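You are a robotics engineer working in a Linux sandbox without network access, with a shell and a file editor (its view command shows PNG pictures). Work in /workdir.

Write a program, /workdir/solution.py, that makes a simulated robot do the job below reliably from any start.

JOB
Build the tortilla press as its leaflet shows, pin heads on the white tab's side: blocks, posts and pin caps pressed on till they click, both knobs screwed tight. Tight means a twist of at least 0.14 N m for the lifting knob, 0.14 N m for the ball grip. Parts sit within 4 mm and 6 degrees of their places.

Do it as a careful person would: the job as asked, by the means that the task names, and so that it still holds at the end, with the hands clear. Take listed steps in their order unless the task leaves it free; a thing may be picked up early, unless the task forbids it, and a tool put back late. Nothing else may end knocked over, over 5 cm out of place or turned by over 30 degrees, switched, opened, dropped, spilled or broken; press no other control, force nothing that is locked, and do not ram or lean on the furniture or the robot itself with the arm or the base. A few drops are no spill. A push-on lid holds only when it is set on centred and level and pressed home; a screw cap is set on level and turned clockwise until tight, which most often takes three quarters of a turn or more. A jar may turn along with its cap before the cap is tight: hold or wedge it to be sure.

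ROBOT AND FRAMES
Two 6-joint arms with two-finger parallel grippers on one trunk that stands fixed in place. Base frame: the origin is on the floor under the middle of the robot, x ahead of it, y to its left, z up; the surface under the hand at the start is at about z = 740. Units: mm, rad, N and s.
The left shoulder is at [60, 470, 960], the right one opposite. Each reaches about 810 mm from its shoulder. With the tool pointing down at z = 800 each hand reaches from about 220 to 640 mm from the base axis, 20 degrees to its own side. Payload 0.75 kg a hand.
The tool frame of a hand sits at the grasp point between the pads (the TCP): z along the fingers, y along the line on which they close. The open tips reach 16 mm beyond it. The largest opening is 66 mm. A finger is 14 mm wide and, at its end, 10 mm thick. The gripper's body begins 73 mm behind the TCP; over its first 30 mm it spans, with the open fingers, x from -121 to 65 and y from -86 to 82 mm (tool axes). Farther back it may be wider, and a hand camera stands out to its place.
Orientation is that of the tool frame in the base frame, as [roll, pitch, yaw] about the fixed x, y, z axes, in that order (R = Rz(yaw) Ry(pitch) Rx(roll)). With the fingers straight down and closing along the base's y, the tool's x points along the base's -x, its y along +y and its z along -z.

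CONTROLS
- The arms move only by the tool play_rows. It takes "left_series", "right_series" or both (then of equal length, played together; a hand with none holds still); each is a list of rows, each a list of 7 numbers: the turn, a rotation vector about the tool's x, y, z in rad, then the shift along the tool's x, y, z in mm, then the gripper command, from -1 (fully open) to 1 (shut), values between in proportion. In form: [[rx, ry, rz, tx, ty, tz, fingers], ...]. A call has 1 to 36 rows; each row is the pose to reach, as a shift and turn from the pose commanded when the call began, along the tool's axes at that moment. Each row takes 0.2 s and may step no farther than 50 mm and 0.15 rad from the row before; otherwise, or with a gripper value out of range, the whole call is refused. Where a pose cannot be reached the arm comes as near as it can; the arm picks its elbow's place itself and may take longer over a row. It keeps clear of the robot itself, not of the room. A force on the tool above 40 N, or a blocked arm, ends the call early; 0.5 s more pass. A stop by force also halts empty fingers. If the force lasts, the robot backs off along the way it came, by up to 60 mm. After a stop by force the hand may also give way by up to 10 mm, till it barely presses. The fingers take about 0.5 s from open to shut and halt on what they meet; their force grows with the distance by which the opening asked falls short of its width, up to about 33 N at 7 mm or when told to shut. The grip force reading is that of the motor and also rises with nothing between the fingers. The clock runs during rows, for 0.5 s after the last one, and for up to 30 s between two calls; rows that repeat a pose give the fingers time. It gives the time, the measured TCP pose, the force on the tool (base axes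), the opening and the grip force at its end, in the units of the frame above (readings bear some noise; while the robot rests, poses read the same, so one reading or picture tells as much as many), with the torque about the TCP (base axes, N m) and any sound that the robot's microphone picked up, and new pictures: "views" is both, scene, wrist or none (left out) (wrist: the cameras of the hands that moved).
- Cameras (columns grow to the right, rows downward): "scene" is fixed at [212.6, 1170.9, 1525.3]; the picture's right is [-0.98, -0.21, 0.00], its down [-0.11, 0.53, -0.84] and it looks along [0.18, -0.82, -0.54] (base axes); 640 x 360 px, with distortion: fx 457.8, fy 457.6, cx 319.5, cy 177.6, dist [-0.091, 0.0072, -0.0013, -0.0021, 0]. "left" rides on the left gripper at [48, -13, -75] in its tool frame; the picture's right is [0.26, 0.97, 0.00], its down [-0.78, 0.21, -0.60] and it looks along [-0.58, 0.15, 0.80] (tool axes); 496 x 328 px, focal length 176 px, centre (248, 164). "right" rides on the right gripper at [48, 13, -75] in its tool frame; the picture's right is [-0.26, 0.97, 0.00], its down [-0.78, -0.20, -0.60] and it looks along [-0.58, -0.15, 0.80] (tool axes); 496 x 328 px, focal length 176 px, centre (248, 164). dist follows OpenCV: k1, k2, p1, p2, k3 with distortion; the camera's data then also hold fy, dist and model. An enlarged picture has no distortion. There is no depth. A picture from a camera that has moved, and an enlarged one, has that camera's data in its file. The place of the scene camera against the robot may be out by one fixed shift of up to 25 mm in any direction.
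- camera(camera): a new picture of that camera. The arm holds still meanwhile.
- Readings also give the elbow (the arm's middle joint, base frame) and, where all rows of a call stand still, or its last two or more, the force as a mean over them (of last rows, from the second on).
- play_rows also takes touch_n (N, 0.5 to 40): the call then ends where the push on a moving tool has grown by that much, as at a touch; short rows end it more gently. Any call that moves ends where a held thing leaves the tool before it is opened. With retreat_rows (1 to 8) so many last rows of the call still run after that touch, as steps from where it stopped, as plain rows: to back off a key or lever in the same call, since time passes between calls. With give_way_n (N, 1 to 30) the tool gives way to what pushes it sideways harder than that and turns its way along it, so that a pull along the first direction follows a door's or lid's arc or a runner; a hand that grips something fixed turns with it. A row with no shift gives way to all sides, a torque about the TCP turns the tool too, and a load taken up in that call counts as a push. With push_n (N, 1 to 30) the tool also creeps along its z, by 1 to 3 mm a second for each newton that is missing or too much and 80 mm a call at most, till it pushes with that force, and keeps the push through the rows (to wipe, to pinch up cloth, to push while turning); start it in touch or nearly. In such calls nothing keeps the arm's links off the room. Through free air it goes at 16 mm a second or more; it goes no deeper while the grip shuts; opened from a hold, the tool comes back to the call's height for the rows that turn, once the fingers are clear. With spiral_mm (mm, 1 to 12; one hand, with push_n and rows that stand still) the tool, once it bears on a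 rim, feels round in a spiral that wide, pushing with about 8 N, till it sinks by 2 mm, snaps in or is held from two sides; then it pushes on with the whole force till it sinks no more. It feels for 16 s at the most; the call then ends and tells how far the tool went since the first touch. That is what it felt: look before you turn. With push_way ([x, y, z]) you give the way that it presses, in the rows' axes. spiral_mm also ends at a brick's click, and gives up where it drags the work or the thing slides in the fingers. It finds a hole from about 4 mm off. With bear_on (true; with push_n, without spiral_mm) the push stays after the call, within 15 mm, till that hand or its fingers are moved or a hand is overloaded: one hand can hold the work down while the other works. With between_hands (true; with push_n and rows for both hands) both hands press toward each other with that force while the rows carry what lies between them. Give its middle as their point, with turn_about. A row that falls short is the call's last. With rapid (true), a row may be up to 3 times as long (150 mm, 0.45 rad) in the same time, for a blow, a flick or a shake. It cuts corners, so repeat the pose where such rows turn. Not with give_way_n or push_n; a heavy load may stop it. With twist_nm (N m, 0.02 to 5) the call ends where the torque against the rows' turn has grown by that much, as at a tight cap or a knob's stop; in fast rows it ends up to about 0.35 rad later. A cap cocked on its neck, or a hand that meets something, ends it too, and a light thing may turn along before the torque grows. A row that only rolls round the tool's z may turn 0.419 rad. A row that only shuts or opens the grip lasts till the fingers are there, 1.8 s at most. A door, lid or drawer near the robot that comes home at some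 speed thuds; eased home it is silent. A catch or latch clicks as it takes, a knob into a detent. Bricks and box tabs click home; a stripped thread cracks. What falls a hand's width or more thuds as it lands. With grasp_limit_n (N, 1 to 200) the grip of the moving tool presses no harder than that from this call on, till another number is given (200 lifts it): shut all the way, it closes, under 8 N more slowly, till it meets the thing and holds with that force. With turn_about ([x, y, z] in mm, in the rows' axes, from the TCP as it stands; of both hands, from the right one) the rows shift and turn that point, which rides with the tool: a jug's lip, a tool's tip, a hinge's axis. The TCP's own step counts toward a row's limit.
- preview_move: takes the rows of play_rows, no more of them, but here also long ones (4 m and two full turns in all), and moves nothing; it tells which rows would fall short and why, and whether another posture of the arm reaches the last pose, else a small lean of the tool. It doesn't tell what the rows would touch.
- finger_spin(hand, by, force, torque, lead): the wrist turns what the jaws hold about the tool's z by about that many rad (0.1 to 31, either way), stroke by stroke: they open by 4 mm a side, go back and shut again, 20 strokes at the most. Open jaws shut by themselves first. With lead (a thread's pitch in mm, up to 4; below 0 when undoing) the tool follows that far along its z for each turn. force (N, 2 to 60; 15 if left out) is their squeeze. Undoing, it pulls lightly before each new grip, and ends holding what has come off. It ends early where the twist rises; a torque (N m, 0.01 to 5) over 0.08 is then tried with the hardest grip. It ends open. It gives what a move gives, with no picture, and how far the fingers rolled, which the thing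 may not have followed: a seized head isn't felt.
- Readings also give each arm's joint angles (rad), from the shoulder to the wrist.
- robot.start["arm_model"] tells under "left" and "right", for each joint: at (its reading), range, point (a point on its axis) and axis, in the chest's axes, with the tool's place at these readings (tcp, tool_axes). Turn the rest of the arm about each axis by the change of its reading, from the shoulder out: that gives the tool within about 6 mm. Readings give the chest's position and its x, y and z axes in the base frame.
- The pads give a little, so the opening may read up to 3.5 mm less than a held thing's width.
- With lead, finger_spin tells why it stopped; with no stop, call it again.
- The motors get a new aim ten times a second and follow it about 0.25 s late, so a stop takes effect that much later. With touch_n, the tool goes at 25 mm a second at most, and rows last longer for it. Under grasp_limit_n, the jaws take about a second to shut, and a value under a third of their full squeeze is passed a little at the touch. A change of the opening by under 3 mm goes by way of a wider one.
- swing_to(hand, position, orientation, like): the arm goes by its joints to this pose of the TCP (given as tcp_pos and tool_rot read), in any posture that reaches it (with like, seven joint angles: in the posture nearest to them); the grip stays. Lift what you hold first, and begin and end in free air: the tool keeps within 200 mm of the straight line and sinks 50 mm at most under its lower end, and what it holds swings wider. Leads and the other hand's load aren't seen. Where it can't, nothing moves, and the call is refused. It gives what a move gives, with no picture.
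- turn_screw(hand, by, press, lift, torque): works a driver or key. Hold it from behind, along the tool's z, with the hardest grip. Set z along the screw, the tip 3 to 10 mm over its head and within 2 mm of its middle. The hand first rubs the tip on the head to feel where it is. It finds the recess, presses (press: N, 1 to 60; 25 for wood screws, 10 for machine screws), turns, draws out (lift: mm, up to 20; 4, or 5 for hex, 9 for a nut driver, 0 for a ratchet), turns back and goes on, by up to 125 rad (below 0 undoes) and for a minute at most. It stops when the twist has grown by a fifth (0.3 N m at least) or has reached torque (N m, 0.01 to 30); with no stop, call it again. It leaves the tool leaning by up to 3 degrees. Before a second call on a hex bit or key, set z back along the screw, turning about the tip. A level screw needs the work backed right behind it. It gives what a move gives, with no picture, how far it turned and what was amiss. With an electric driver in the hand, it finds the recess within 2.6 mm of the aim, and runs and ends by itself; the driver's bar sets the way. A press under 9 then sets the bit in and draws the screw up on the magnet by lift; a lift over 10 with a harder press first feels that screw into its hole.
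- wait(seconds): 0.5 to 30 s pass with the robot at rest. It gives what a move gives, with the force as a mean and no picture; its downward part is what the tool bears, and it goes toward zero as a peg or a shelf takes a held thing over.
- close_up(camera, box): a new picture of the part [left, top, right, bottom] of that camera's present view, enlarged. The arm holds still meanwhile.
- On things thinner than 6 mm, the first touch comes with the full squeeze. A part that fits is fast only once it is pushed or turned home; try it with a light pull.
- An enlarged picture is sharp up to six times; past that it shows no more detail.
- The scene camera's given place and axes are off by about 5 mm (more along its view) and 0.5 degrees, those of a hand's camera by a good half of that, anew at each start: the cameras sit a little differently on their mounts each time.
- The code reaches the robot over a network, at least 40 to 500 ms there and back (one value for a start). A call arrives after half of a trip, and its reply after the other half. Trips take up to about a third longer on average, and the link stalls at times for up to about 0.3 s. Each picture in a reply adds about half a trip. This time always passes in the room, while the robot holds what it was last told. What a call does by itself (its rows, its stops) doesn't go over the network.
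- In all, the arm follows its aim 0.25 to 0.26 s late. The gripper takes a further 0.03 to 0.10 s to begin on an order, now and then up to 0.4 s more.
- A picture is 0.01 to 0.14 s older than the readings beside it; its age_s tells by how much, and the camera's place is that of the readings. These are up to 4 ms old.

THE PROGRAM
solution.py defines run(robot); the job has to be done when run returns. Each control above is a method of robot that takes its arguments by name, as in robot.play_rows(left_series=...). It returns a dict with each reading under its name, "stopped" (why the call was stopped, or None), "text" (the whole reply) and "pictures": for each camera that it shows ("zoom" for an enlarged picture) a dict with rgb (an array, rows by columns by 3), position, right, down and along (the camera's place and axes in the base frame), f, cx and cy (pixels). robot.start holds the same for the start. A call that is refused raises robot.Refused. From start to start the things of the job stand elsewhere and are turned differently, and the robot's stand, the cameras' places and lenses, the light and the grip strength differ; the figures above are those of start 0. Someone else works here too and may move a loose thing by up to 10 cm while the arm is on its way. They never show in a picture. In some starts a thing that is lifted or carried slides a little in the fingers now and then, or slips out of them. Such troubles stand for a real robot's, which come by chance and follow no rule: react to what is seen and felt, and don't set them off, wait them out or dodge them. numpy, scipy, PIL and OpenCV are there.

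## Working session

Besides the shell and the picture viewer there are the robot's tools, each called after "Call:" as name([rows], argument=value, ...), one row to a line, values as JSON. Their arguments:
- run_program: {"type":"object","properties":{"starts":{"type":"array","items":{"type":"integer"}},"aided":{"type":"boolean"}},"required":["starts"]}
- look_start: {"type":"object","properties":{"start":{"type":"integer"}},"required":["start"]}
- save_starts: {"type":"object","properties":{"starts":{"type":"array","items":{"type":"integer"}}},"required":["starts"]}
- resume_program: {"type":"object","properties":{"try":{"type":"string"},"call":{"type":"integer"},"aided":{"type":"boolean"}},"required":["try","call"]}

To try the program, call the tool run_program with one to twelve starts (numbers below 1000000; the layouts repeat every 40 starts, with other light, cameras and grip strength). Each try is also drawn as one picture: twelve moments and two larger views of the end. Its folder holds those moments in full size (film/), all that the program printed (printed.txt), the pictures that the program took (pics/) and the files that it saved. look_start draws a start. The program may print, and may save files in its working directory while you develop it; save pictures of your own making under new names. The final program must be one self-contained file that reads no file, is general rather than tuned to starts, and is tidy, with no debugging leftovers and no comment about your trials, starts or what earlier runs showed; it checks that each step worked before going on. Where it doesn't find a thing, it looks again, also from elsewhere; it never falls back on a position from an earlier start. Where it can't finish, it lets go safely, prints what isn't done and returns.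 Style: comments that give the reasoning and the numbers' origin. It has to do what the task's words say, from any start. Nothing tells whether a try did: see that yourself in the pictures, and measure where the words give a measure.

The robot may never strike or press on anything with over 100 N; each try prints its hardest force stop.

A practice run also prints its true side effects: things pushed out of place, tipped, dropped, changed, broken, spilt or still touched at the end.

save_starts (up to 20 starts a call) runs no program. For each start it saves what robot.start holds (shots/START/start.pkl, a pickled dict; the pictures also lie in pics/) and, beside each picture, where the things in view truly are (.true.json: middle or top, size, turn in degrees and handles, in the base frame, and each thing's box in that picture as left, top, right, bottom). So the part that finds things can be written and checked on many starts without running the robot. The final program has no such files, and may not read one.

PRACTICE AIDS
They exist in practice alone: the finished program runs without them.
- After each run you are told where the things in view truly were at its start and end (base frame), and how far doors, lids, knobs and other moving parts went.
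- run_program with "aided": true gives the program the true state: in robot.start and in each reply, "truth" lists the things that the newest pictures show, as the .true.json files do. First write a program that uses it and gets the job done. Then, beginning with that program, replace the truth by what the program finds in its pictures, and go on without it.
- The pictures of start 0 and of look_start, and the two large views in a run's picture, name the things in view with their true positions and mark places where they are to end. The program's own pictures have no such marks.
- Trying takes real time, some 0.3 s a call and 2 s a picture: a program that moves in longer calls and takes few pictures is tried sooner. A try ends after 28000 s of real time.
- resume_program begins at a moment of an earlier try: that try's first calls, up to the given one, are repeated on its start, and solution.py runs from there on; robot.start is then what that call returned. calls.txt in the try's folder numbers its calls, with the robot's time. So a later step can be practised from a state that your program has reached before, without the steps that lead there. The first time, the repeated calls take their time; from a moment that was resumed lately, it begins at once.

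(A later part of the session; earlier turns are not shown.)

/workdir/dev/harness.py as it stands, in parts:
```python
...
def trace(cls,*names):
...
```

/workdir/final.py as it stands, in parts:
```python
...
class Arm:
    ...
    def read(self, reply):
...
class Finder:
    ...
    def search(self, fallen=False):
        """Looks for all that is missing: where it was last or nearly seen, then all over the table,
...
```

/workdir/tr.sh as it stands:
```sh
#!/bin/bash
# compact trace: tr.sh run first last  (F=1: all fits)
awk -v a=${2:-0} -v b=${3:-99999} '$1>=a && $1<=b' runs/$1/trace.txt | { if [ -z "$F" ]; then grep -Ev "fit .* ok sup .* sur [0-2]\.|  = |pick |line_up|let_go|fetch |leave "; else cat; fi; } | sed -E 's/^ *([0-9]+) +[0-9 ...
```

```bash
cd /workdir; cat src/h_skills.py
```

```text
# ----------------------------------------------------------------------------------------------
# Handling the parts
# ----------------------------------------------------------------------------------------------
TWIST = 0.26     # 0.14 N m is asked for; the reading includes up to 0.07 N m of the wrist's friction
SQUEEZE = 10.0   # in N, on the press while it is slid
DRAG = 6.0       # in N: it slides under about that much; its feet stand 110 mm from its middle


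class Fitting:
    """A held part on its way into a seat on a host. It meets the host lead_in mm before it is home,
    with its nose (a point of its own). inward is the way in, in the seat's axes."""

    def __init__(self, arm, host, seat, lead_in, nose=(0, 0, 0), inward=-Z):
        self.arm, self.part, self.host, self.seat = arm, arm.held, host, seat
        self.lead_in, self.own_nose, self.inward, self.aside = lead_in, np.array(nose, float), inward, np.zeros(2)
        arm.fitting = self

    @property
    def way(self):
        return (self.host.pose @ self.seat)[:3, :3] @ self.inward

    @property
    def nose(self):
        return apply(self.part.place.value, self.own_nose)

    def tool(self, short):
        return self.host.pose @ self.seat @ shift(*(np.r_[self.aside, 0] - short * self.inward)) @ inv(self.part.place.value)

    def miss(self):
        return apply(inv(self.host.pose @ self.seat) @ self.part.pose, self.own_nose) - self.own_nose

    def short(self):
        return -self.miss() @ self.inward


def lay(part, pose):
    """The plate, the lever or the disc lies level in its seat, within some mm of a pose on the press."""
    seat = HINGED[part.kind].seat if part.kind in HINGED else DISC_SEAT
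    off = inv(seat) @ pose
    part.place.reset(seat @ frame(rot(yaw_of(off) * Z), (*off[:2, 3], 0)), spread_of([2, 2, 0.2], [0.1, 0.1, 1.5]))


def shake(part):
    """The plate or the lever may have swung round its hole."""
    part.place.loosen(carried(spread_of([1, 0.7, 0], [0, 0, 2.5]), shift(*-HINGED[part.kind].hole)))


class Hands:
    def __init__(self, world):
        self.world, self.planner = world, Planner(world)

    def go(self, arm, goal, alone=True):
        if alone:
            self.world.park(self.world.other(arm))
        self.world.travel(arm, goal)

    def rise(self, arm, height=50):
        arm.glide(arm.raised(arm.pose, arm.pose[2, 3] + height))

    def spot(self, arm, part):
        for shifts, degrees in ((0, 0), (3, 3)):
            part.loosen([shifts, shifts, 0], [0, 0, degrees])
            if self.world.see(arm, part):
                if part.kind in UPRIGHTS and part.strayed and self.world.reverses(arm, part):
                    raise Trouble(f"the {part.kind} lies the other way round")
                return
        raise Trouble(f"the {part.kind} is not where it was", lost=part)

    # Taking and leaving
    def come_down(self, arm, guide, tool, opening, width):
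        """Brings the open fingers down round something of a width. The tool's pose is given in the
        frame of a thing that the camera goes by."""
        def above(lift):
            return moved(guide.pose @ tool, lift * Z)

        look = self.see_work if guide.kind == "base" else self.spot
        arm.opening = opening
        self.go(arm, above(55))
        if guide.holder:
            self.see_work(arm, guide.holder)
        look(arm, guide)
        # The fingertips wait above all that they might brush while the hand is lined up.
        narrow, obstacles = hand(round(max(width - 12, 0))), self.world.obstacles()
        clear = next((lift for lift in range(15, 55, 4) if gap_between(narrow, above(lift), obstacles, 5) >= 5), 55)
        arm.close_in(above(clear), -Z, 3.0)
        look(arm, guide)
        arm.close_in(above(clear), -Z, 1.2)
        arm.glide(above(0))

    def straddle(self, part, take):
        """Gives the tool's pose in the part's frame."""
        hold = inv(part.pose) @ take.pose @ take.grip.pose
        self.come_down(take.arm, part, hold, take.grip.opening, take.grip.width)
        return hold

    def grasp(self, part, take):
        """Shuts the fingers on a part where it stands."""
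        arm, grip, hold = take.arm, take.grip, self.straddle(part, take)
        arm.set_fingers(0, grasp_limit_n=200)
        if not -4.5 < arm.gap - grip.width < 2:
            raise Trouble(f"the fingers missed the {part.kind}", lost=part)
        arm.held, arm.hold, arm.taken_from = part, hold @ inv(grip.pose) @ grip.square.pose, part.holder
        part.ride_on(arm)
        if grip is not grip.square:
            part.place.reset(inv(arm.hold), carried(spread_of(2, 2), inv(arm.hold @ shift(z=PINCH))))
        # The pads centre the part and square it to their faces.
        at_pads = arm.hold @ shift(z=PINCH)
        part.place.loosen(carried(spread_of([0.7, 3, 0.5], [5, 2, 8]), inv(at_pads)))
        pose, rates = part.place.value @ at_pads, carry(at_pads) @ part.place.rates
        self.world.belief.observe(rates[[1, 3, 5]], own_difference(pose, shift(z=PINCH))[[1, 3, 5]], [0.3, 0.8 * DEG, 0.8 * DEG])

    def pick(self, part, take):
        self.grasp(part, take)
        take.arm.load, take.arm.fitting = part, None
        self.rise(take.arm, 30)
        self.check_load(take.arm)

    def see_load(self, arm):
        """Parts slide along the pads and swing between them, now and then by much."""
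        world, part, pads = self.world, arm.held, shift(z=PINCH)

        def slack(shifts, degrees):
            spread = carried(spread_of([shifts, 0.1, shifts], [0.2, degrees, 0.2]), inv(pads) @ part.place.value)
            # The lever is carried level, so it doesn't slide lengthwise, and its ends hardly show.
            scale = np.r_[0.1 if part.kind == "lever" else 1, np.ones(5)]
            return spread * np.outer(scale, scale)

        if part.kind == "ball" and arm.fitting:
            part.place.loosen(carried(spread_of(0, [6, 6, 0]), shift(z=-BALL)))
        for shifts, degrees in ((0.5, 1.5), (4, 10)):
            part.place.loosen(slack(shifts, degrees))
            if world.see(arm, part):
                return True
        down = -arm.pose[2, :3] * [1, 0, 1]
        places = [shift(*drop * down) @ pads @ turn(degrees * DEG * Y) @ inv(pads) @ inv(arm.hold)
                  for drop in (0, 10, 22) for degrees in (0, 25, -25, 55, -55, 85, -85)]
        picture = arm.shoot(np.vstack([apply(arm.pose @ place, part.shape.corners) for place in places]), 5)
        guesses = [(arm.pose @ place, slack(4, 10) + spread_of(0.5, 0.3)) for place in places]
        _, fit = world.best_of(arm, part, part.shape, picture, guesses)
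        if fit.support < least_support(part):
            return False
        part.place.reset(arm.mount.value @ fit.pose, spread_of(1, 2))
        return world.see(arm, part)

    def check_load(self, arm):
        if not self.see_load(arm):
            raise Trouble(f"the {arm.held.kind} can't be seen in the fingers")
        slip = own_difference(shift(z=PINCH), arm.held.place.value @ arm.hold @ shift(z=PINCH))
        if np.linalg.norm(slip[:3]) > 9 or np.linalg.norm(slip[3:5]) > 15 * DEG:
            raise Trouble(f"the {arm.held.kind} has slid in the fingers")

    def let_go(self, arm, holder=None, room=8):
        arm.held.ride_on(holder)
        arm.held = arm.load = None
        arm.set_fingers(arm.gap + room)

    def fetch(self, part, host, puts):
        """Gets a part into a hand that can do one of these puts. Gives the hand, and the seat on
        the host as the part is turned."""
        seats = [inv(host.pose) @ put.pose for put in puts]
        for stops in range(6):
            cost, take, put, direct = self.planner.plan(part, puts, RELAY * (1 + stops))
            if np.isinf(cost):
                self.unblock(part, host, puts)
                continue
            alike = inv(take.pose) @ part.pose
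            self.pick(part, take)
            if direct:
                return take.arm, seats[puts.index(put)] @ alike
            self.set_down(take.arm, put.pose @ alike)
        raise Trouble(f"the {part.kind} didn't get to the right hand")

    def unblock(self, part, host, puts):
        """Moves a loose neighbour without which a hand would get at a part."""
        things = self.world.things
        for other in sorted(things, key=lambda other: np.linalg.norm(other.middle - part.middle))[:6]:
            if other is not part and other.kind in GRIPS and other.root.kind != "base":
                self.world.things = [thing for thing in things if thing is not other]
                cost, self.world.things = self.planner.plan(part, puts, RELAY)[0], things
                if np.isfinite(cost):
                    return self.move_aside(other, host, [], [(part.middle, 200)])
        raise Trouble(f"no hand can take the {part.kind} to its place")

    def set_down(self, arm, goal):
        part, planned = arm.load, arm.load.place.value

        def tool(above):
            return moved(goal, above * Z) @ inv(part.place.value)

        self.go(arm, tool(25))
        self.see_load(arm)
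        if np.linalg.norm(own_difference(inv(planned), inv(part.place.value)) * [1, 1, 1, 40, 40, 40]) > 10:
            raise Trouble(f"the {part.kind} has slid in the fingers")
        arm.close_in(tool(8), -Z, 3.0)
        arm.glide(tool(-1), 25)
        self.let_go(arm, room=12)
        self.rise(arm, 55)
        part.place.reset(moved(goal, (part.pose - goal)[:3, 3] * [1, 1, 0]), 0 * np.eye(6))
        part.loosen([4, 4, 1], [1, 1, 4])
        self.spot(arm, part)

    def move_aside(self, part, host, puts, shun):
        """If it can be done, the part is put down by the hand and the grip for one of its later puts."""
        if np.isfinite(self.planner.plan(part, puts, RELAY)[0]):
            arm, _ = self.fetch(part, host, puts)
        else:
            take = cheapest(self.planner.takes(part))
            if take.arm is None:
                raise Trouble(f"no hand can take the {part.kind} out of the way")
            arm = take.arm
            self.pick(part, take)
        self.set_down(arm, self.planner.aside(arm, shun))

    def withdraw(self, arm):
        """After some trouble: takes a load back out of its seat, lets go of anything else, and rises."""
        fitting = arm.fitting
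        if arm.load:
            if fitting and np.linalg.norm(fitting.miss()) < fitting.lead_in + 10:
                arm.glide(moved(arm.pose, min(fitting.short() - fitting.lead_in - 10, 0) * fitting.way), 30)
        elif arm.held:
            self.let_go(arm, arm.taken_from)
        elif arm.opening < arm.gap - EMPTY:
            arm.set_fingers(arm.gap + 8)
        arm.fitting = None
        if arm.pose[2, 3] < TABLE + 150:
            self.rise(arm, 25 if arm.load else 60)

    # Fitting
    def see_work(self, arm, host, touched=False):
        """The press slides under 3 N, so after a touch it may stand anywhere near its old place."""
        if host.holder:
            self.see_work(arm, host.holder, touched)
        for shifts, degrees in ((1.5, 0.7) if touched else (0, 0), (5, 2.5), (12, 6))[:2 if host.holder else 3]:
            host.loosen([shifts, shifts, 0], [0, 0, degrees])
            # The load may hide nearly all of it.
            if self.world.see(arm, host) or self.world.in_sight(arm, host) < 100:
                return
        raise Trouble(f"the {host.kind} is not where it was", lost=host)

    def look_at(self, fitting, touched=False):
        self.see_work(fitting.arm, fitting.host, touched)
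        self.check_load(fitting.arm)

    def line_up(self, fitting, above=25):
        """Carries the load to the mouth of its seat, looking at both on the way."""
        self.go(fitting.arm, moved(fitting.tool(fitting.lead_in + 8), above * Z))
        self.look_at(fitting)
        fitting.arm.close_in(fitting.tool(fitting.lead_in + 8), fitting.way, 2.5)
        self.look_at(fitting)

    def rub(self, fitting, shorts, sways):
        """Moves the load through some depths, swayed to the sides, so that it drops off a rim."""
        aside, path = fitting.aside, []
        for short, sway in zip(shorts, sways):
            fitting.aside = aside + sway
            path.append(fitting.arm.solve(fitting.tool(short)))
        fitting.aside = aside
        fitting.arm.follow(path + 2 * [fitting.arm.solve(fitting.tool(shorts[-1]))])

    def enter(self, fitting, depth, play=(1.2, 1.2), sway=0.0):
        """Tries the mouth till the load goes some mm in. It fits within play mm to either side of
        a place that is known to about 1 mm. Each miss makes the places round it less likely."""
        arm, start, clicks = fitting.arm, fitting.aside, self.world.link.clicks
        places = np.array(list(itertools.product(np.arange(-3.5, 3.6, 0.5), repeat=2)))

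        def fits(place):
            return np.exp(-0.5 * (((places - place) / play) ** 2).sum(1))

        def inside():
            return fitting.short() < fitting.lead_in - depth / 2

        odds = 1 / (1 + (places ** 2).sum(1) / 3) ** 2.5
        for _ in range(12):
            fitting.aside = start + max(places, key=lambda place: odds @ fits(place))
            arm.close_in(fitting.tool(fitting.lead_in + 3), fitting.way, 0.9, fitting.nose, tries=4)
            if sway:
                self.rub(fitting, fitting.lead_in + np.linspace(1, 1 - depth, 17), ring(sway, 16, 0, 4 * np.pi)[:, :2] * [0, 1])
            for more in (0, 1):
                arm.glide(fitting.tool(fitting.lead_in - depth - more), 20)
                if inside():
                    break
            tried = fitting.miss()[:2] - start
            self.see_work(arm, fitting.host, touched=True)
            # A pin is best seen while its tip is free.
            if fitting.part.kind not in PIN_LENGTH:
                self.check_load(arm)
            if inside():
                # It is in, so it is nearly where it belongs, whatever the pictures say.
                now = fitting.miss()[:2]
                fitting.aside = now + np.clip((fitting.aside + start + tried) / 2 - now, -1.5, 1.5)
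                return
            if self.world.link.clicks < clicks and fitting.part.kind in PIN_LENGTH:
                raise Trouble(f"the {fitting.part.kind} has missed its hole and popped a block or post loose")
            odds *= 1 - 0.85 * fits(tried)
            arm.glide(fitting.tool(fitting.lead_in + 5))
            self.look_at(fitting)
        raise Trouble(f"the {fitting.part.kind} doesn't go in")

    def lay_down(self, fitting):
        """Lowers the plate or the lever into its seat, and inches its hole into line with the others."""
        arm, fitting.aside = fitting.arm, np.zeros(2)
        arm.glide(fitting.tool(-1.5), 20)
        for _ in range(2):
            self.see_work(arm, fitting.host, touched=True)
            off = fitting.miss()[0]
            if abs(off) < 0.9:
                break
            arm.creep(fitting.tool(-1.5), -np.sign(off) * (fitting.host.pose @ fitting.seat)[:3, 0], fitting.nose)
        self.leave(fitting)

    def leave(self, fitting):
        self.let_go(fitting.arm, fitting.host)
        self.inspect(fitting.arm, fitting.part, fitting.part.place.value)

    def inspect(self, arm, part, pose):
        """Looks from above, past the open fingers, at a part that was left in a pose on the press."""
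        lay(part, pose)
        self.rise(arm)
        arm.opening = OPEN
        self.rise(arm)
        self.see_work(arm, part.holder, touched=True)
        self.spot(arm, part)

    def centre(self, part, take, slide):
        """Brings the fingers down where they would hold the plate or the lever if it lay straight.
        Shut lightly, they swing it there. Then they slide it along the press by so many mm."""
        arm, grip, base, seat = take.arm, take.grip, part.holder, HINGED[part.kind].seat
        along, across, _ = apply(inv(seat) @ part.place.value, grip.pose[:3, 3]) - grip.pose[:3, 3]
        self.come_down(arm, base, seat @ shift(along) @ grip.pose, min(grip.opening + 2 * abs(across), OPEN), grip.width)
        arm.set_fingers(0, grasp_limit_n=12)
        if abs(arm.gap - grip.width) > 4:
            raise Trouble(f"the fingers missed the {part.kind}", lost=part)
        if slide:
            arm.creep(moved(arm.pose, slide * base.pose[:3, 0]), np.sign(slide) * base.pose[:3, 0])
        arm.set_fingers(arm.gap + 10, grasp_limit_n=200)
        self.inspect(arm, part, seat @ shift(along + slide))

    def porch(self, tool, way):
        """A place above and before a pose of the shut fingers, with 14 mm to spare on the way straight up
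        from it. Till it has had a look, a hand can be 10 mm off, and the lever's tail overhangs the base."""
        obstacles = self.world.obstacles()
        return max((moved(tool, 30 * Z - back * way) for back in (0, 7, 14)),
                   key=lambda place: min(gap_between(hand(0), moved(place, lift * Z), obstacles, 14) for lift in range(0, 70, 15)))

    def reach(self, prod, host, way, alone=True):
        """Brings the shut fingers to 11 mm before the place where a prod bears on a part of the
        host. Gives the poses of the tool for so many mm past that touch."""
        arm, tool = prod.arm, inv(host.pose) @ prod.pose @ prod.grip.pose

        def past(distance):
            return host.pose @ moved(tool, distance * way)

        arm.opening = 0.0
        self.go(arm, self.porch(past(-12), host.pose[:3, :3] @ way), alone)
        self.see_work(arm, host)
        arm.close_in(past(-12), host.pose[:3, :3] @ way, 3.0)
        self.see_work(arm, host)
        arm.close_in(past(-11), host.pose[:3, :3] @ way, 1.5)
        return past

    def slide(self, base, prods, way):
        """Takes the press through some poses on the table, squeezed by its ends between both hands."""
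        arms, tools = [prod.arm for prod in prods], [prod.grip.pose for prod in prods]
        inwards, sinks = [-np.sign(tool[0, 3]) * X for tool in tools], np.zeros(2)
        for prod, inward in zip(prods, inwards):
            self.reach(prod, base, inward, alone=prod is prods[0])

        def play(poses, pasts, squeezes, motion=np.zeros(6)):
            """Each hand leans towards the other, so that the squeeze doesn't turn the press. The arms
            give way by up to 3.5 mm for each N, so each also leans by its half of the table's drag."""
            moves, drag = {}, DRAG * motion / (np.linalg.norm(motion * [1, 1, 1, 0, 0, 110]) + 1e-9)
            force = drag[:3] @ poses[-1][:3, :3]
            torque = drag[5] * 110 ** 2 - np.cross(sum(tools)[:3, 3] / 2, force)[2]
            for arm, tool, other, inward, sink in zip(arms, tools, tools[::-1], inwards, sinks):
                span = (other - tool)[:3, 3] * [1, 1, 0]
                half = force / 2 + np.cross(span, Z) * torque / (span @ span)
                path = [arm.solve(pose @ moved(tool, past * inward - sink * Z)) for pose, past in zip(poses, pasts)]
                forces = [pose[:3, :3] @ (squeeze * unit(span) + half) for pose, squeeze in zip(poses, squeezes)]
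                aims = arm.commands(path, forces)
                moves[arm] = [between(arm.command, aims[0], share) for share in (1 / 3, 2 / 3)] + aims
            self.world.link.play(moves)
            # A hand that climbs by 14 mm slips over the board's edge, so it is aimed that much lower.
            climbed = np.array([(arm.pose - base.pose @ tool)[2, 3] for arm, tool in zip(arms, tools)])
            sinks[:] = np.clip(sinks + 0.5 * (climbed - 1), 0, 7)

        def feel():
            """The press is where the hands are. Tells by how much they are too near each other, or too far."""
            own, there = (np.array([pose[:2, 3] for pose in pair]) for pair in (tools, [arm.pose for arm in arms]))
            R = rot((np.arctan2(*(own[1] - own[0])) - np.arctan2(*(there[1] - there[0]))) * Z)
            base.place.value = frame(R, np.r_[there.mean(0) - R[:2, :2] @ own.mean(0), base.pose[2, 3]])
            return abs(np.linalg.norm(there[1] - there[0]) - np.linalg.norm(own[1] - own[0]))

        try:
            play(10 * [base.pose], (-8, -6, -4, -3, -2, -1, 0, 0, 0, 0), 5 * (0,) + (2, 4, 7, SQUEEZE, SQUEEZE))
            # The faces are where the hands have met them.
            tools = [moved(tool, inward * ((inv(base.pose) @ arm.pose - tool)[:3, 3] @ inward))
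                     for arm, tool, inward in zip(arms, tools, inwards)]
            start, lead, most = base.pose, np.zeros(3), np.array([15, 15, 8])
            for goal in way[12::13]:
                # Legs of 40 mm at the most, at the hands too. The aim leads by what the press has trailed.
                motion = difference(start, goal)
                legs = int((np.linalg.norm(motion[:3]) + 130 * abs(motion[5])) / 40) + 1
                for poses in np.split(np.array([between(start, goal, share) for share in np.linspace(0, 1, 8 * legs + 1)[1:]]), legs):
                    play([slid(pose, lead) for pose in poses], 8 * [0], 8 * [SQUEEZE], motion)
                    if feel() > 12:
                        raise Trouble("the press has slipped from between the hands")
                    lead = np.clip(lead + 0.6 * difference(base.pose, poses[-1])[[0, 1, 5]] / (1, 1, DEG), -most, most)
                start = goal
        finally:
            feel()
            base.loosen([4, 4, 0], [0, 0, 2])
            tools, sinks[:] = [inv(base.pose) @ arm.pose for arm in arms], 0
            play(7 * [base.pose], (0, 0, 0, -3, -7, -11, -12), (6, 3, 0, 0, 0, 0, 0))
            for arm, inward in zip(arms, inwards):
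                arm.glide(self.porch(arm.pose, base.pose[:3, :3] @ inward))
                self.rise(arm, 60)

    def screw(self, part):
        """Turns a knob that stands on its stud clockwise till it is tight, stroke by stroke. Most of
        the way it runs under a light grip. But pads that go on round a knob that is down roll it out
        sideways, hard enough to tear the posts off. So the last radian goes in small steps."""
        take, half = self.planner.stroke(part)
        arm, width, thread = take.arm, take.grip.width, 2 * np.pi * THREADS[part.kind]
        hold = self.straddle(part, take)
        axis, middle, first = (part.pose @ hold)[:3, 3], arm.command, min(part.turned, thread)

        def roll(opening, squeeze, angle, step):
            """The first row lasts till the fingers are there."""
            arm.opening, start = opening, own_difference(middle, arm.command)[5]
            angles = np.linspace(start, angle, int(abs(angle - start) / step) + 2)
            arm.play([middle @ turn(a * Z) for a in (start, *angles, angle)], grasp_limit_n=squeeze)
            if not opening and abs(arm.gap - width) > 4:
                raise Trouble(f"the fingers missed the {part.kind}", lost=part)

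        def tighten():
            """One stroke with the hardest grip. The twist rises by 0.1 N m in 0.15 rad once the knob is down."""
            angle, twists = -half, [0.0]
            while angle < half:
                step = 0.03 if twists[-1] > 0.11 else 0.07
                angle, part.turned = angle + step, part.turned + step
                roll(0.0, 200, angle, 0.1)
                twists.append(arm.twist)
                # Where the pads slip before that much, a long pull at nearly as much will do.
                if sum(twists[-2:]) / 2 >= TWIST or len(twists) > 12 and min(twists[-12:]) >= TWIST - 0.05:
                    return True
            return False

        while part.turned < 2 * thread:
            # The hand sinks with the knob, and is drawn back to the axis that friction takes it from.
            sunk = (min(part.turned, thread) - first) * PITCH / (2 * np.pi)
            roll(width + 9, 200, -half, 0.4)
            middle = moved(middle, np.clip(0.5 * (axis - sunk * Z - arm.pose[:3, 3]), -1.5, 1.5))
            stroke = min(2 * half, thread - 0.9 - part.turned)
            if stroke > 0.1:
                part.turned += stroke
                roll(0.0, 240 / width, stroke - half, 0.28)
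            elif tighten():
                arm.set_fingers(width + 9)
                return arm
        part.turned = thread
        raise Trouble(f"the {part.kind} doesn't get tight")
```

```bash
cd /workdir; R=runs/039_start56/ov; python3 mont.py v/a.png 2 1.0 $R/0516_base.jpg $R/0521_lever.jpg $R/0554_base.jpg $R/0558_base.jpg $R/0560_base.jpg $R/0562_base.jpg $R/0564_base.jpg $R/0570_lever.jpg; cat src/b_parts.py
```

```text
# ----------------------------------------------------------------------------------------------
# The kit. Sizes are measured from close pictures of the parts. All parts that stand have their
# origin in the middle of their foot; on the press, x runs from the hinge to the posts and the
# white tab lies towards -y. Pins and caps have z along the way in which the pins go in.
# ----------------------------------------------------------------------------------------------
TABLE = 740.0
ACROSS = turn(-np.pi / 2 * X)        # lays z along +y
HALF_TURN = turn(np.pi * Z)
DOWN = np.diag([-1.0, 1.0, -1.0])    # a tool that points down and closes along y
FEET = 2.0                           # the base's board stands this far above the table
DECK = 20.0                          # the base's top
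DOWEL, STUD = 10.5, 11.5             # how far dowels and studs stand out
AXLE_X = 92.0                        # both pins lie this far from the middle
HINGE_ROW, POST_ROW = 30.0, 19.0     # the dowel rows' distances from the middle line
HINGE_HOLE, POST_HOLE = 12.0, 50.0   # the holes' heights in block and post
HEAD = 12.0                          # a pin head's length
PIN_LENGTH = {"long pin": 86.0, "short pin": 64.0}
PLATE_STUD, LEVER_STUD = np.array([40.0, -51.9, 18.0]), np.array([-97.3, 0.0, 20.0])
STUDS = {"knob": PLATE_STUD, "ball": LEVER_STUD}
THREADS = {"knob": 6, "ball": 4}     # each slips onto its stud till it is so many turns from home
PITCH = 1.0
LEVER_HOLE = 102.5
BALL = 24.5                          # the height of the ball's middle above the foot of its neck
# Where the parts belong on the base. A cap sits 1 mm from the block or post.
UPRIGHT_SEATS = [(kind, shift(end * AXLE_X, side * row, DECK))
                 for kind, end, row in (("block", -1, HINGE_ROW), ("post", 1, POST_ROW)) for side in (1, -1)]
DISC_SEAT, PLATE_SEAT, LEVER_SEAT = shift(z=17), shift(z=22), shift(AXLE_X - LEVER_HOLE, 0, 60)
# Plate and lever: their seat, their hole, their tail (which swings farthest), and their pin.
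Hinged = collections.namedtuple("Hinged", "seat hole tail pin")
HINGED = {"plate": Hinged(PLATE_SEAT, -AXLE_X * X, 60 * X, "long pin"),
          "lever": Hinged(LEVER_SEAT, LEVER_HOLE * X, -100 * X, "short pin")}
PIN_SEATS = {"long pin": shift(-AXLE_X, -HINGE_ROW - 8, DECK + HINGE_HOLE) @ ACROSS,
             "short pin": shift(AXLE_X, -POST_ROW - 8, DECK + POST_HOLE) @ ACROSS}
CAP_SEATS = {kind: PIN_SEATS[kind] @ shift(z=length - 9) for kind, length in PIN_LENGTH.items()}


def swung(kind, degrees):
    """A swing of the plate or the lever round its hole. The pins' play allows about 3 degrees."""
    return shift(*HINGED[kind].hole) @ turn(degrees * DEG * Z) @ shift(*-HINGED[kind].hole)


def cross_hole(x, z, half_width, radius=4.85):
    return [(apply(shift(x, side * half_width, z) @ ACROSS, ring(radius, 16)), side * Y) for side in (1, -1)]


def slab(outline, half_width, radius, colour):
    """An outline of (x, z) pairs, drawn out along y."""
    return Piece([(x, side * (half_width - radius), z) for x, z in outline for side in (1, -1)], radius, colour)


def arc(x, z, radius, first, last):
    return [(x + a, z + b) for a, b, _ in ring(radius, 8, first * DEG, last * DEG)]


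def stud(foot):
    return lathe([(3, -1), (3, STUD)], shift(*foot), "steel", 12, creases=False)


def base_shape():
    dowels = [lathe([(3, -1), (3, 8.4), (1.8, DOWEL)], shift(end * AXLE_X + along, side * row, DECK), "dowel", 12,
                    creases=False)
              for end, row in ((-1, HINGE_ROW), (1, POST_ROW)) for side in (1, -1) for along in (12, -12)]
    return Shape([box((-115, 115), (-75, 75), (0, DECK), 1, "dark")] + dowels)


def upright_shape(height, hole):
    dowel_holes = [(ring(4, 16) + along * X, -Z) for along in (12, -12)]
    return Shape([box((-20, 20), (-8, 8), (0, height), 1.2, "oak")], cross_hole(0, hole, 8) + dowel_holes)


def disc_shape():
    return Shape([lathe([(64, 0), (64, 4)], colour="white", sides=48), box((-11, 11), (-95, -62), (0, 3.6), 0, "white"),
                  box((-11, 11), (-96.5, -81.3), (0, 22), 1.5, "white")])


def plate_shape():
    tongue = slab(arc(-AXLE_X, 10, 8.2, 90, 270) + [(-67, 1.8), (-67, 18.2)], 21, 0, "dark")
    return Shape([box((-68.8, 68.8), (-70, 70), (0, 17.8), 2.2, "dark"), box((-39.6, 39.6), (-14.85, 14.85), (17, 37.6), 0.8, "oak"),
                  tongue, stud(PLATE_STUD)], cross_hole(-AXLE_X, 10, 21))


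def lever_shape():
    bar = slab(arc(LEVER_HOLE, 10, 9.9, -90, 90) + [(-112.2, 0.1), (-112.2, 19.9)], 9.9, 0, "oak")
    return Shape([bar, stud(LEVER_STUD)], cross_hole(LEVER_HOLE, 10, 10))


def pin_shape(length):
    """Bright steel mirrors what is round it, so it has no colour to go by."""
    return Shape([lathe([(8, -HEAD), (8.5, 0.5 - HEAD), (8.5, -0.5), (8, 0)], creases=False),
                  lathe([(4, -1), (4, length - 2), (2.7, length)], sides=16, creases=False)],
                 [(ring(8.2, 24) - HEAD * Z, -Z), (ring(8.2, 24), Z)])


def cap_shape():
    return Shape([lathe([(7, 0), (8, 1), (8, 14), (7, 15)], colour="red")],
                 [(ring(4.6, 16), -Z), (ring(7, 24), -Z), (ring(7, 24) + 15 * Z, Z)])


def knob_shape():
    return Shape([lathe([(12.35, 0), (12.35, 18.7), (11.15, 20)], colour="black")], [(ring(11.2, 24) + 20 * Z, Z)])


def ball_shape():
    ball = [(15 * np.sin(a), BALL - 15 * np.cos(a)) for a in np.linspace(0.4, np.pi - 0.01, 12)]
    return Shape([lathe(ball, colour="green", creases=False), lathe([(9, 0), (9, 14)], colour="green")])


def rest_shape():
    bars = [box((-68, 0), (y - 3.75, y + 3.75), (5, 17), 0.5, "wood") for y in (-25.8, 12.3)]
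    return Shape([box((-68, 68), (-55, 55), (0, 6), 1, "wood"), box((2, 68), (-7.5, 8), (5, 12.5), 0.5, "wood")] + bars)


def finger_pieces(gap):
    """The fingers' outline, fitted to pictures from the hands' own cameras. Each row is a cross
    section: z, x from and to, inner and outer face beyond the opening."""
    blade = [(16, -2, 8, 0, 2), (-20, -14.7, 15, 3.5, 19), (-60, -29, 23, 7.5, 38)]
    root = [(-22, -15, 17, 5, 18), (-50, -30, 30, 9, 32), (-73, -32, 32, 9, 45)]
    return [Piece([(x, side * (gap / 2 + y), z) for z, *spans in sections for x in spans[:2] for y in spans[2:]],
                  colour="black", creases=False) for sections in (blade, root) for side in (1, -1)]


@functools.lru_cache(None)
def fingers(gap):
    return Shape(finger_pieces(gap), margin=0.8, true_from=-8)


# Behind the fingers: the rail, the hand's camera, the box on the hand's back, and the wrist.
HAND_BODY = [box((-35, 35), (-86, 86), (-108, -73)), box((35, 68), (-28, 28), (-105, -68)),
             box((-121, -35), (-26, 26), (-152, -92)), box((-38, 38), (-38, 38), (-235, -108))]


@functools.lru_cache(None)
def hand(gap):
    pads = [box((-7, 7), sorted([side * gap / 2, side * (gap / 2 + 10)]), (-8, 16)) for side in (1, -1)]
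    return Shape(finger_pieces(gap) + pads + HAND_BODY, margin=3)


@functools.lru_cache(None)
def palm(gap):
    """All but the fingertips, with the space between the fingers: what stands there gets caught."""
    web = [(x, side * (gap / 2 + y), z) for z, half, y in ((-26, 17, 22), (-73, 32, 45))
           for x in (half, -half) for side in (1, -1)]
    return Shape([Piece(web)] + HAND_BODY)


SHAPES = {"base": base_shape(), "block": upright_shape(26, HINGE_HOLE), "post": upright_shape(65, POST_HOLE),
          "disc": disc_shape(), "plate": plate_shape(), "lever": lever_shape(), "cap": cap_shape(),
          "knob": knob_shape(), "ball": ball_shape(), "rest": rest_shape(),
          **{kind: pin_shape(length) for kind, length in PIN_LENGTH.items()}}
# In N, from the parts' sizes; the soft arm sinks by 2.5 mm for each.
WEIGHTS = {"plate": 3.0, "disc": 0.6, "lever": 0.6, "long pin": 0.5, "short pin": 0.4, "post": 0.3}
ROUND, UPRIGHTS = ("knob", "ball", "cap", *PIN_LENGTH), ("block", "post")


def lays_of(kind):
    """The ways in which a part can lie on the table, with its middle over the origin. The first is
    the usual one. A pin rests on its head and its tip, a fallen ball on its neck's rim."""
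    tips = {"block": [0 * X, 90 * X, 90 * Y, 180 * X], "post": [0 * X, 90 * X, 90 * Y, 180 * X],
            "knob": [0 * X, 90 * X, 180 * X], "ball": [0 * X, 75.5 * X], "cap": [-90 * X, 0 * X, 180 * X],
            "long pin": [-93 * X], "short pin": [-94 * X]}.get(kind, [0 * X])
    shape, lays = SHAPES[kind], []
    for R in map(rot, np.array(tips) * DEG):
        lowest = min((piece.corners @ R[2]).min() - piece.radius for piece in shape.pieces)
        lays.append(frame(R, (*-(R @ shape.middle)[:2], TABLE + FEET * (kind == "base") - lowest)))
    return lays


LAYS = {kind: lays_of(kind) for kind in SHAPES}


def likenesses(kind, pose):
    """The poses in which a part looks the same. A round one that lies has the first with its x level."""
    if kind in ROUND and abs(pose[2, 2]) < 0.9:
        pose = pose @ turn(np.arctan2(pose[2, 0], -pose[2, 1]) * Z)
    count = 24 if kind in ROUND else 2 if kind in UPRIGHTS else 1
    return pose @ np.array([turn(2 * np.pi * k / count * Z) for k in range(count)])
```

View /workdir/v/a.png

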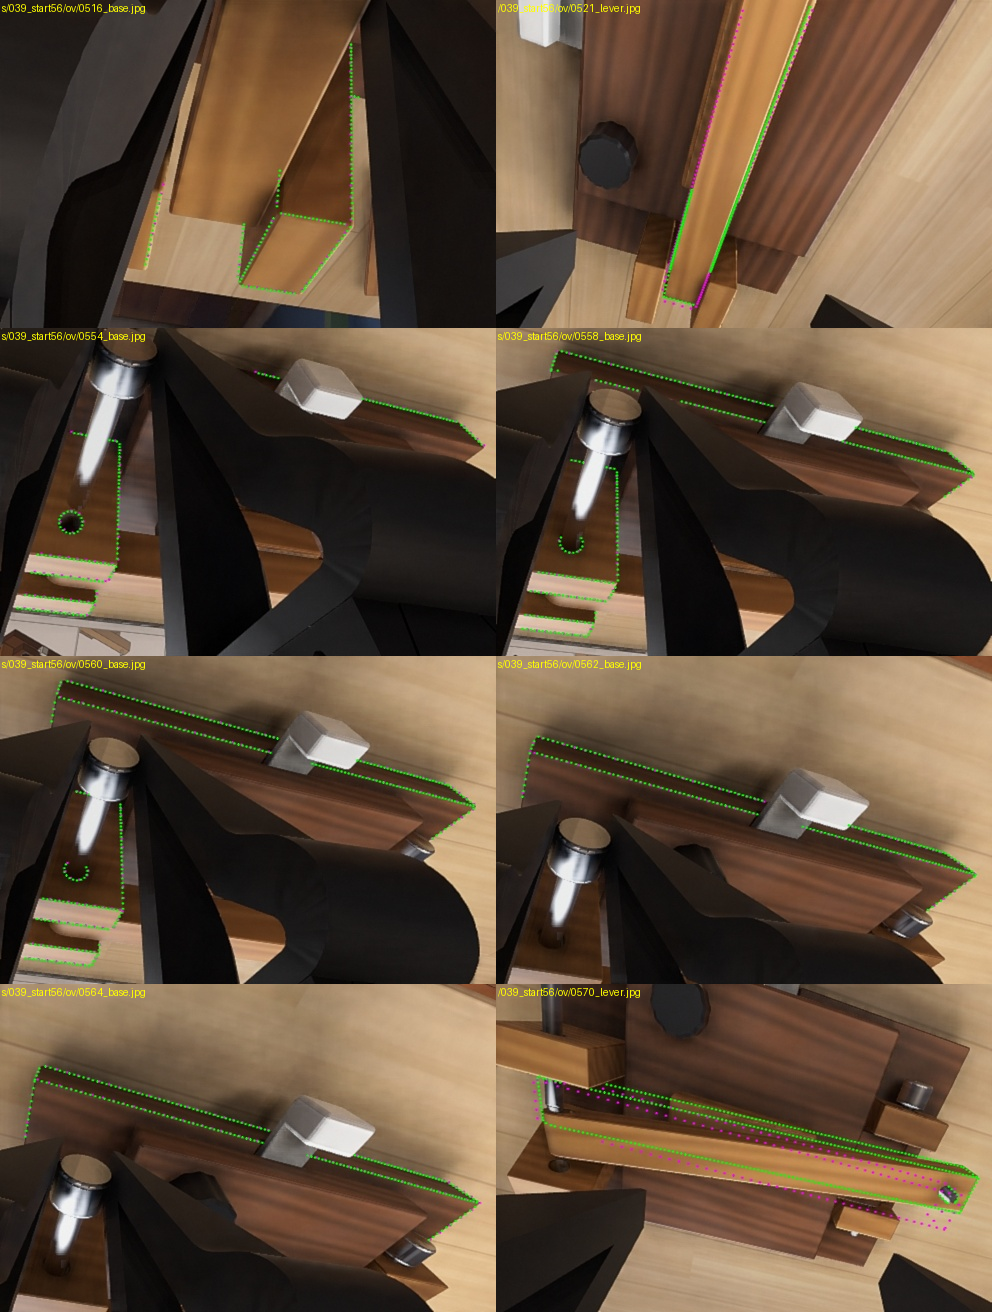

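```bash
cd /workdir; cat > dev/pins.py <<'E'
import sys,re,glob
for run in sorted(glob.glob('runs/03[6-9]_start*')+glob.glob('runs/04*_start*')):
    L=open(run+'/trace.txt').read().splitlines()
    on=False; out=[]; last=''
    for l in L:
        if '#### step' in l:
            on = ('pin '+sys.argv[1]) in l
            if on: out.append('| ')
            continue
        m=re.search(sys.argv[1]+r' hole \[([^\]]*)\]',l)
        if m:
            last=m.group(1).split()
            if on: out.append('h'+last[0])
        if not on: continue
        if 'thread Placing' in l: out.append('T('+l.split()[-1]+')')
        if 'heard' in l and 'pop' in l: out.append('POP')
        if 'heard' in l and 'snap' in l: out.append('snap')
        if 'push_home' in l and 'TROUBLE' not in l: out.append('PH')
        if ' centre ' in l: out.append('centre')
        if 'TROUBLE' in l: out.append('TR')
        m=re.search(r'glide.*miss \[([^\]]*)\]',l)
        if m: out.append('%d'%round(-float(m.group(1).split()[2])))
    print(run[5:], ' '.join(out)[:230])
E
python3 dev/pins.py lever
```

```text
036_start20 |  centre h-1.2 56 44 32 23 18 PH h-0.9 |  PH h0.3
036_start21 |  56 45 34 23 18 PH h-1.1
036_start22 |  57 46 35 23 18 PH h-0.3
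036_start23 |  centre h-1.8 centre h-0.5 56 46 36 25 18 PH h-0.3 |  PH h-0.4
036_start24 |  centre h0.9 56 45 33 24 19 PH h-0.
036_start25 |  centre h-0.7 56 45 POP 34 h0.6 h0.7 snap h0.4 |  PH POP h0. h-2.2 h-2.3 h-2.3 h-2.4 h-2.3 h-2.3 h-1.9 h-1.3 h-1.3 h-1.4 snap h-1.5 |  PH h-1.5
036_start26 
036_start27 |  centre h-0.9 58 48 38 28 20 PH h-0.8 |  PH h0.6
036_start28 |  56 45 33 22 17 PH h-1.1
036_start29 |  56 45 33 23 20 PH h-0.6
038_start41 |  57 47 36 25 18 PH h-0.4 |  PH h1.5
038_start44 |  56 44 32 22 19 25 POP 18 h-0.4 snap h-0.2 |  PH h-0.1
038_start46 |  57 46 35 25 19 PH h-0.8 |  PH h1.
038_start47 
038_start48 |  centre h-0.8 56 44 33 20 PH h-0.9 |  PH h-0.2
038_start49 |  centre h0.4 57 48 37 27 19 PH h0.2 |  PH h0.9
038_start50 |  centre h-2.1 centre h0.2 61 59 45 33 22 18 PH h-0.1
038_start52 
038_start55 |  centre h-1.3 56 44 33 21 PH h-1.
038_start65 |  55 46 36 26 18 PH h-0.4
038_start66 |  55 43 30 18 PH h-0.6
038_start98 |  centre h-1.4 POP 60 60 68 56 45 34 h-1.6 h-1.3 h-1.3 h-1.1 h-1.2 h-1.2 h-1.2 h-1.3 h-1. |  PH TR h-1.1 |  PH TR h-1.1 |  PH TR h-1.1 |  centre h0.6 TR h1. |  TR h0.9 |  TR h0.9 |  TR h0.8 |  TR
039_start105 |  centre h0.7 56 45 33 22 18 PH h-0.4
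039_start138 |  centre h-1.7 centre h1.1 57 46 34 23 18 PH h0.4
039_start40 |  centre h-1.1 62 62 69 60 60 50 40 32 22 20 PH h-0.8 |  PH h0.2
039_start42 |  centre h-1.2 56 45 35 26 19 PH h-1.5 |  PH POP h0.3 h0.2 snap h0.7
039_start43 |  centre h-1.1 56 45 34 23 18 PH h-0.6
039_start45 |  56 43 31 21 19 PH h-0.7 |  PH h0.4
039_start51 |  centre h1.4 56 44 33 23 18 PH h-0. |  PH h0.4
039_start53 |  centre h-1.7 centre h-1. 56 46 34 21 17 PH h-0.3 |  PH h-0.9
039_start56 |  56 45 POP 35 31 h0. h0. h0. h0. h0. h0. h-4.4 h-2.5 h-2.3 h-2.6 h-2.6 h-2.7 h-2.8 |  PH POP TR h-3.5 h-3.6 h-3.6 h-3.7 h-3.1 h-3. h-3. h-3.4 h-3.4
039_start59 |  centre h0.1 POP 55 45 34 29 h0.6 snap h0.4 |  PH POP TR h-1. h-1. snap h-1.3 |  PH POP TR h-1.5 h-1.5 h-1.5 snap h-0.3 |  PH h-0.4 |  PH h1.
039_start87 |  56 46 35 25 19 PH h-1.2
039_start92 |  55 44 34 23 19 PH h-0.8
```

```bash
cd /workdir; F=1 W=200 ./tr.sh 039_start56 478 506 | grep -v 'travel' | head -70; R=runs/039_start56/ov; ls $R | awk -F_ '$1>=490 && $1<=516' | tr '\n' ' '
```

```text
479 fit lever FAIL sup 0.03 sur 4.6 det 0.00 n 365 d [2.3 -8.3 0.6] [-0.3 -0.3 0.1]
480 fit lever FAIL sup 0.03 sur 1.5 det 0.00 n 365 d [1.1 -2.9 0.1] [0 -0 -3.7]
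480 !! Trouble('the lever is not where it was') 
480 #### TROUBLE Trouble('the lever is not where it was') spot:67 < come_down:81 < straddle:93 < grasp:98 < pick:113 < fetch:167 < bring:206 < lever:265
480 recover 
480 withdraw left
481 glide left [578.5 181.9 876.9] left [-0 -0.5 0.2] F [0.9 -0.8 -5.8] 
481 withdraw right
481 look_again lever12
481 overlook [567.27 207.37 755.57] 243.82 (left right) 0
482 = left
483 fit lever FAIL sup 0.04 sur 2.8 det 0.08 n 322 d [-1.6 12.9 0.6] [0.2 0 -0.4]
483 = False
483 lose lever12
483 search fallen=True
483 overlook (567.27 207.37 740.00) 260 (left right) 0
484 = left
488 fit lever best 0/2 sup 0.86 sur 1.7 det 0.77 n 357 d [-4.9 3.3 -1.9] [-0.1 0 -0]
489 fit lever ok sup 0.85 sur 1.1 det 0.77 n 387 d [0 -0 -1.8] [-0.2 0 -0]
489 FOUND lever [598.8 293.8 755.6] [598.7 293.9 739.8] yaw -68.1
489 review 
489 overlook [393.16 216.98 814.38] 240 (left right)
490 = left
491 fit base ok sup 0.86 sur 0.4 det 0.83 n 400 d [0.5 0.2 0.3] [0 0 0.1]
492 fit plate ok sup 0.82 sur 0.6 det 0.74 n 384 d [-0.1 0 -0.9] [-0 -0 -0.1]
492 gap_at_head left long pin19
493 fit long pin ok sup 0.82 sur 1.8 det 0.62 n 53 d [0.5 1.6 -1.1] [-0.1 -0.4 -0]
493 = 2.31
493 = left
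493 reviewed plate hole [0.8 -1] tail [0.8 0.1] base [393.2 216.4] -90.2
493 #### step lever
493 straighten plate 2.50
493 plan lever12 0.5 left width 20 0.2/12 > 0.1/12 [393.6 227.1 801.9] cpu 0.2
493 grasp lever12 Hold
495 fit lever ok sup 0.85 sur 5.4 det 0.00 n 400 d [3.6 0.2 -4.7] [1.1 0.1 -0]
496 close_in left [609.7 265.8 783.2] None 1.2/-0.2/0.5 [0.2 1.2 0.2] F [-3.2 0 2.9]
497 fit lever ok sup 0.73 sur 1.3 det 0.00 n 400 d [-0.8 -0.3 -0.2] [-0.1 -0.2 0]
498 close_in left [609.3 266.3 783.3] None 0.5/0.3/0.2 [-0.3 0.3 -0.3] F [-0.9 0.1 2.9]
499 glide left [609.3 266.3 760.3] left [0.1 -0.1 -0.9] F [0.7 -0.4 3.8] 
500 fingers left 0 gap 19.1
501 glide left [609 266.6 790.4] left [1.4 -0.5 1.8] F [10.6 -3.9 -4.8] 
502 fit lever ok sup 0.90 sur 0.8 det 0.00 n 382 d [0.8 -0.1 0.1] [0.2 -0 0]
502 line_up Fitting
504 fit base ok sup 0.96 sur 1.2 det 0.52 n 58 d [-0.8 -0.9 -0.2] [0.1 0.1 -0]
505 fit lever ok sup 0.90 sur 0.5 det 0.00 n 384 d [0.1 -0 0.2] [-0.2 0.1 0]
506 close_in left [393.2 200.4 856.6] None 1.5/0.9/0.1 [-0.5 1.4 -0.9] F [0.2 -0.4 2.2]
0491_base.jpg 0492_plate.jpg 0493_longpin.jpg 0495_lever.jpg 0497_lever.jpg 0502_lever.jpg 0504_base.jpg 0505_lever.jpg 0507_base.jpg 0508_lever.jpg 0511_base.jpg 0512_lever.jpg 0514_base.jpg 0516_base.jpg 
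```

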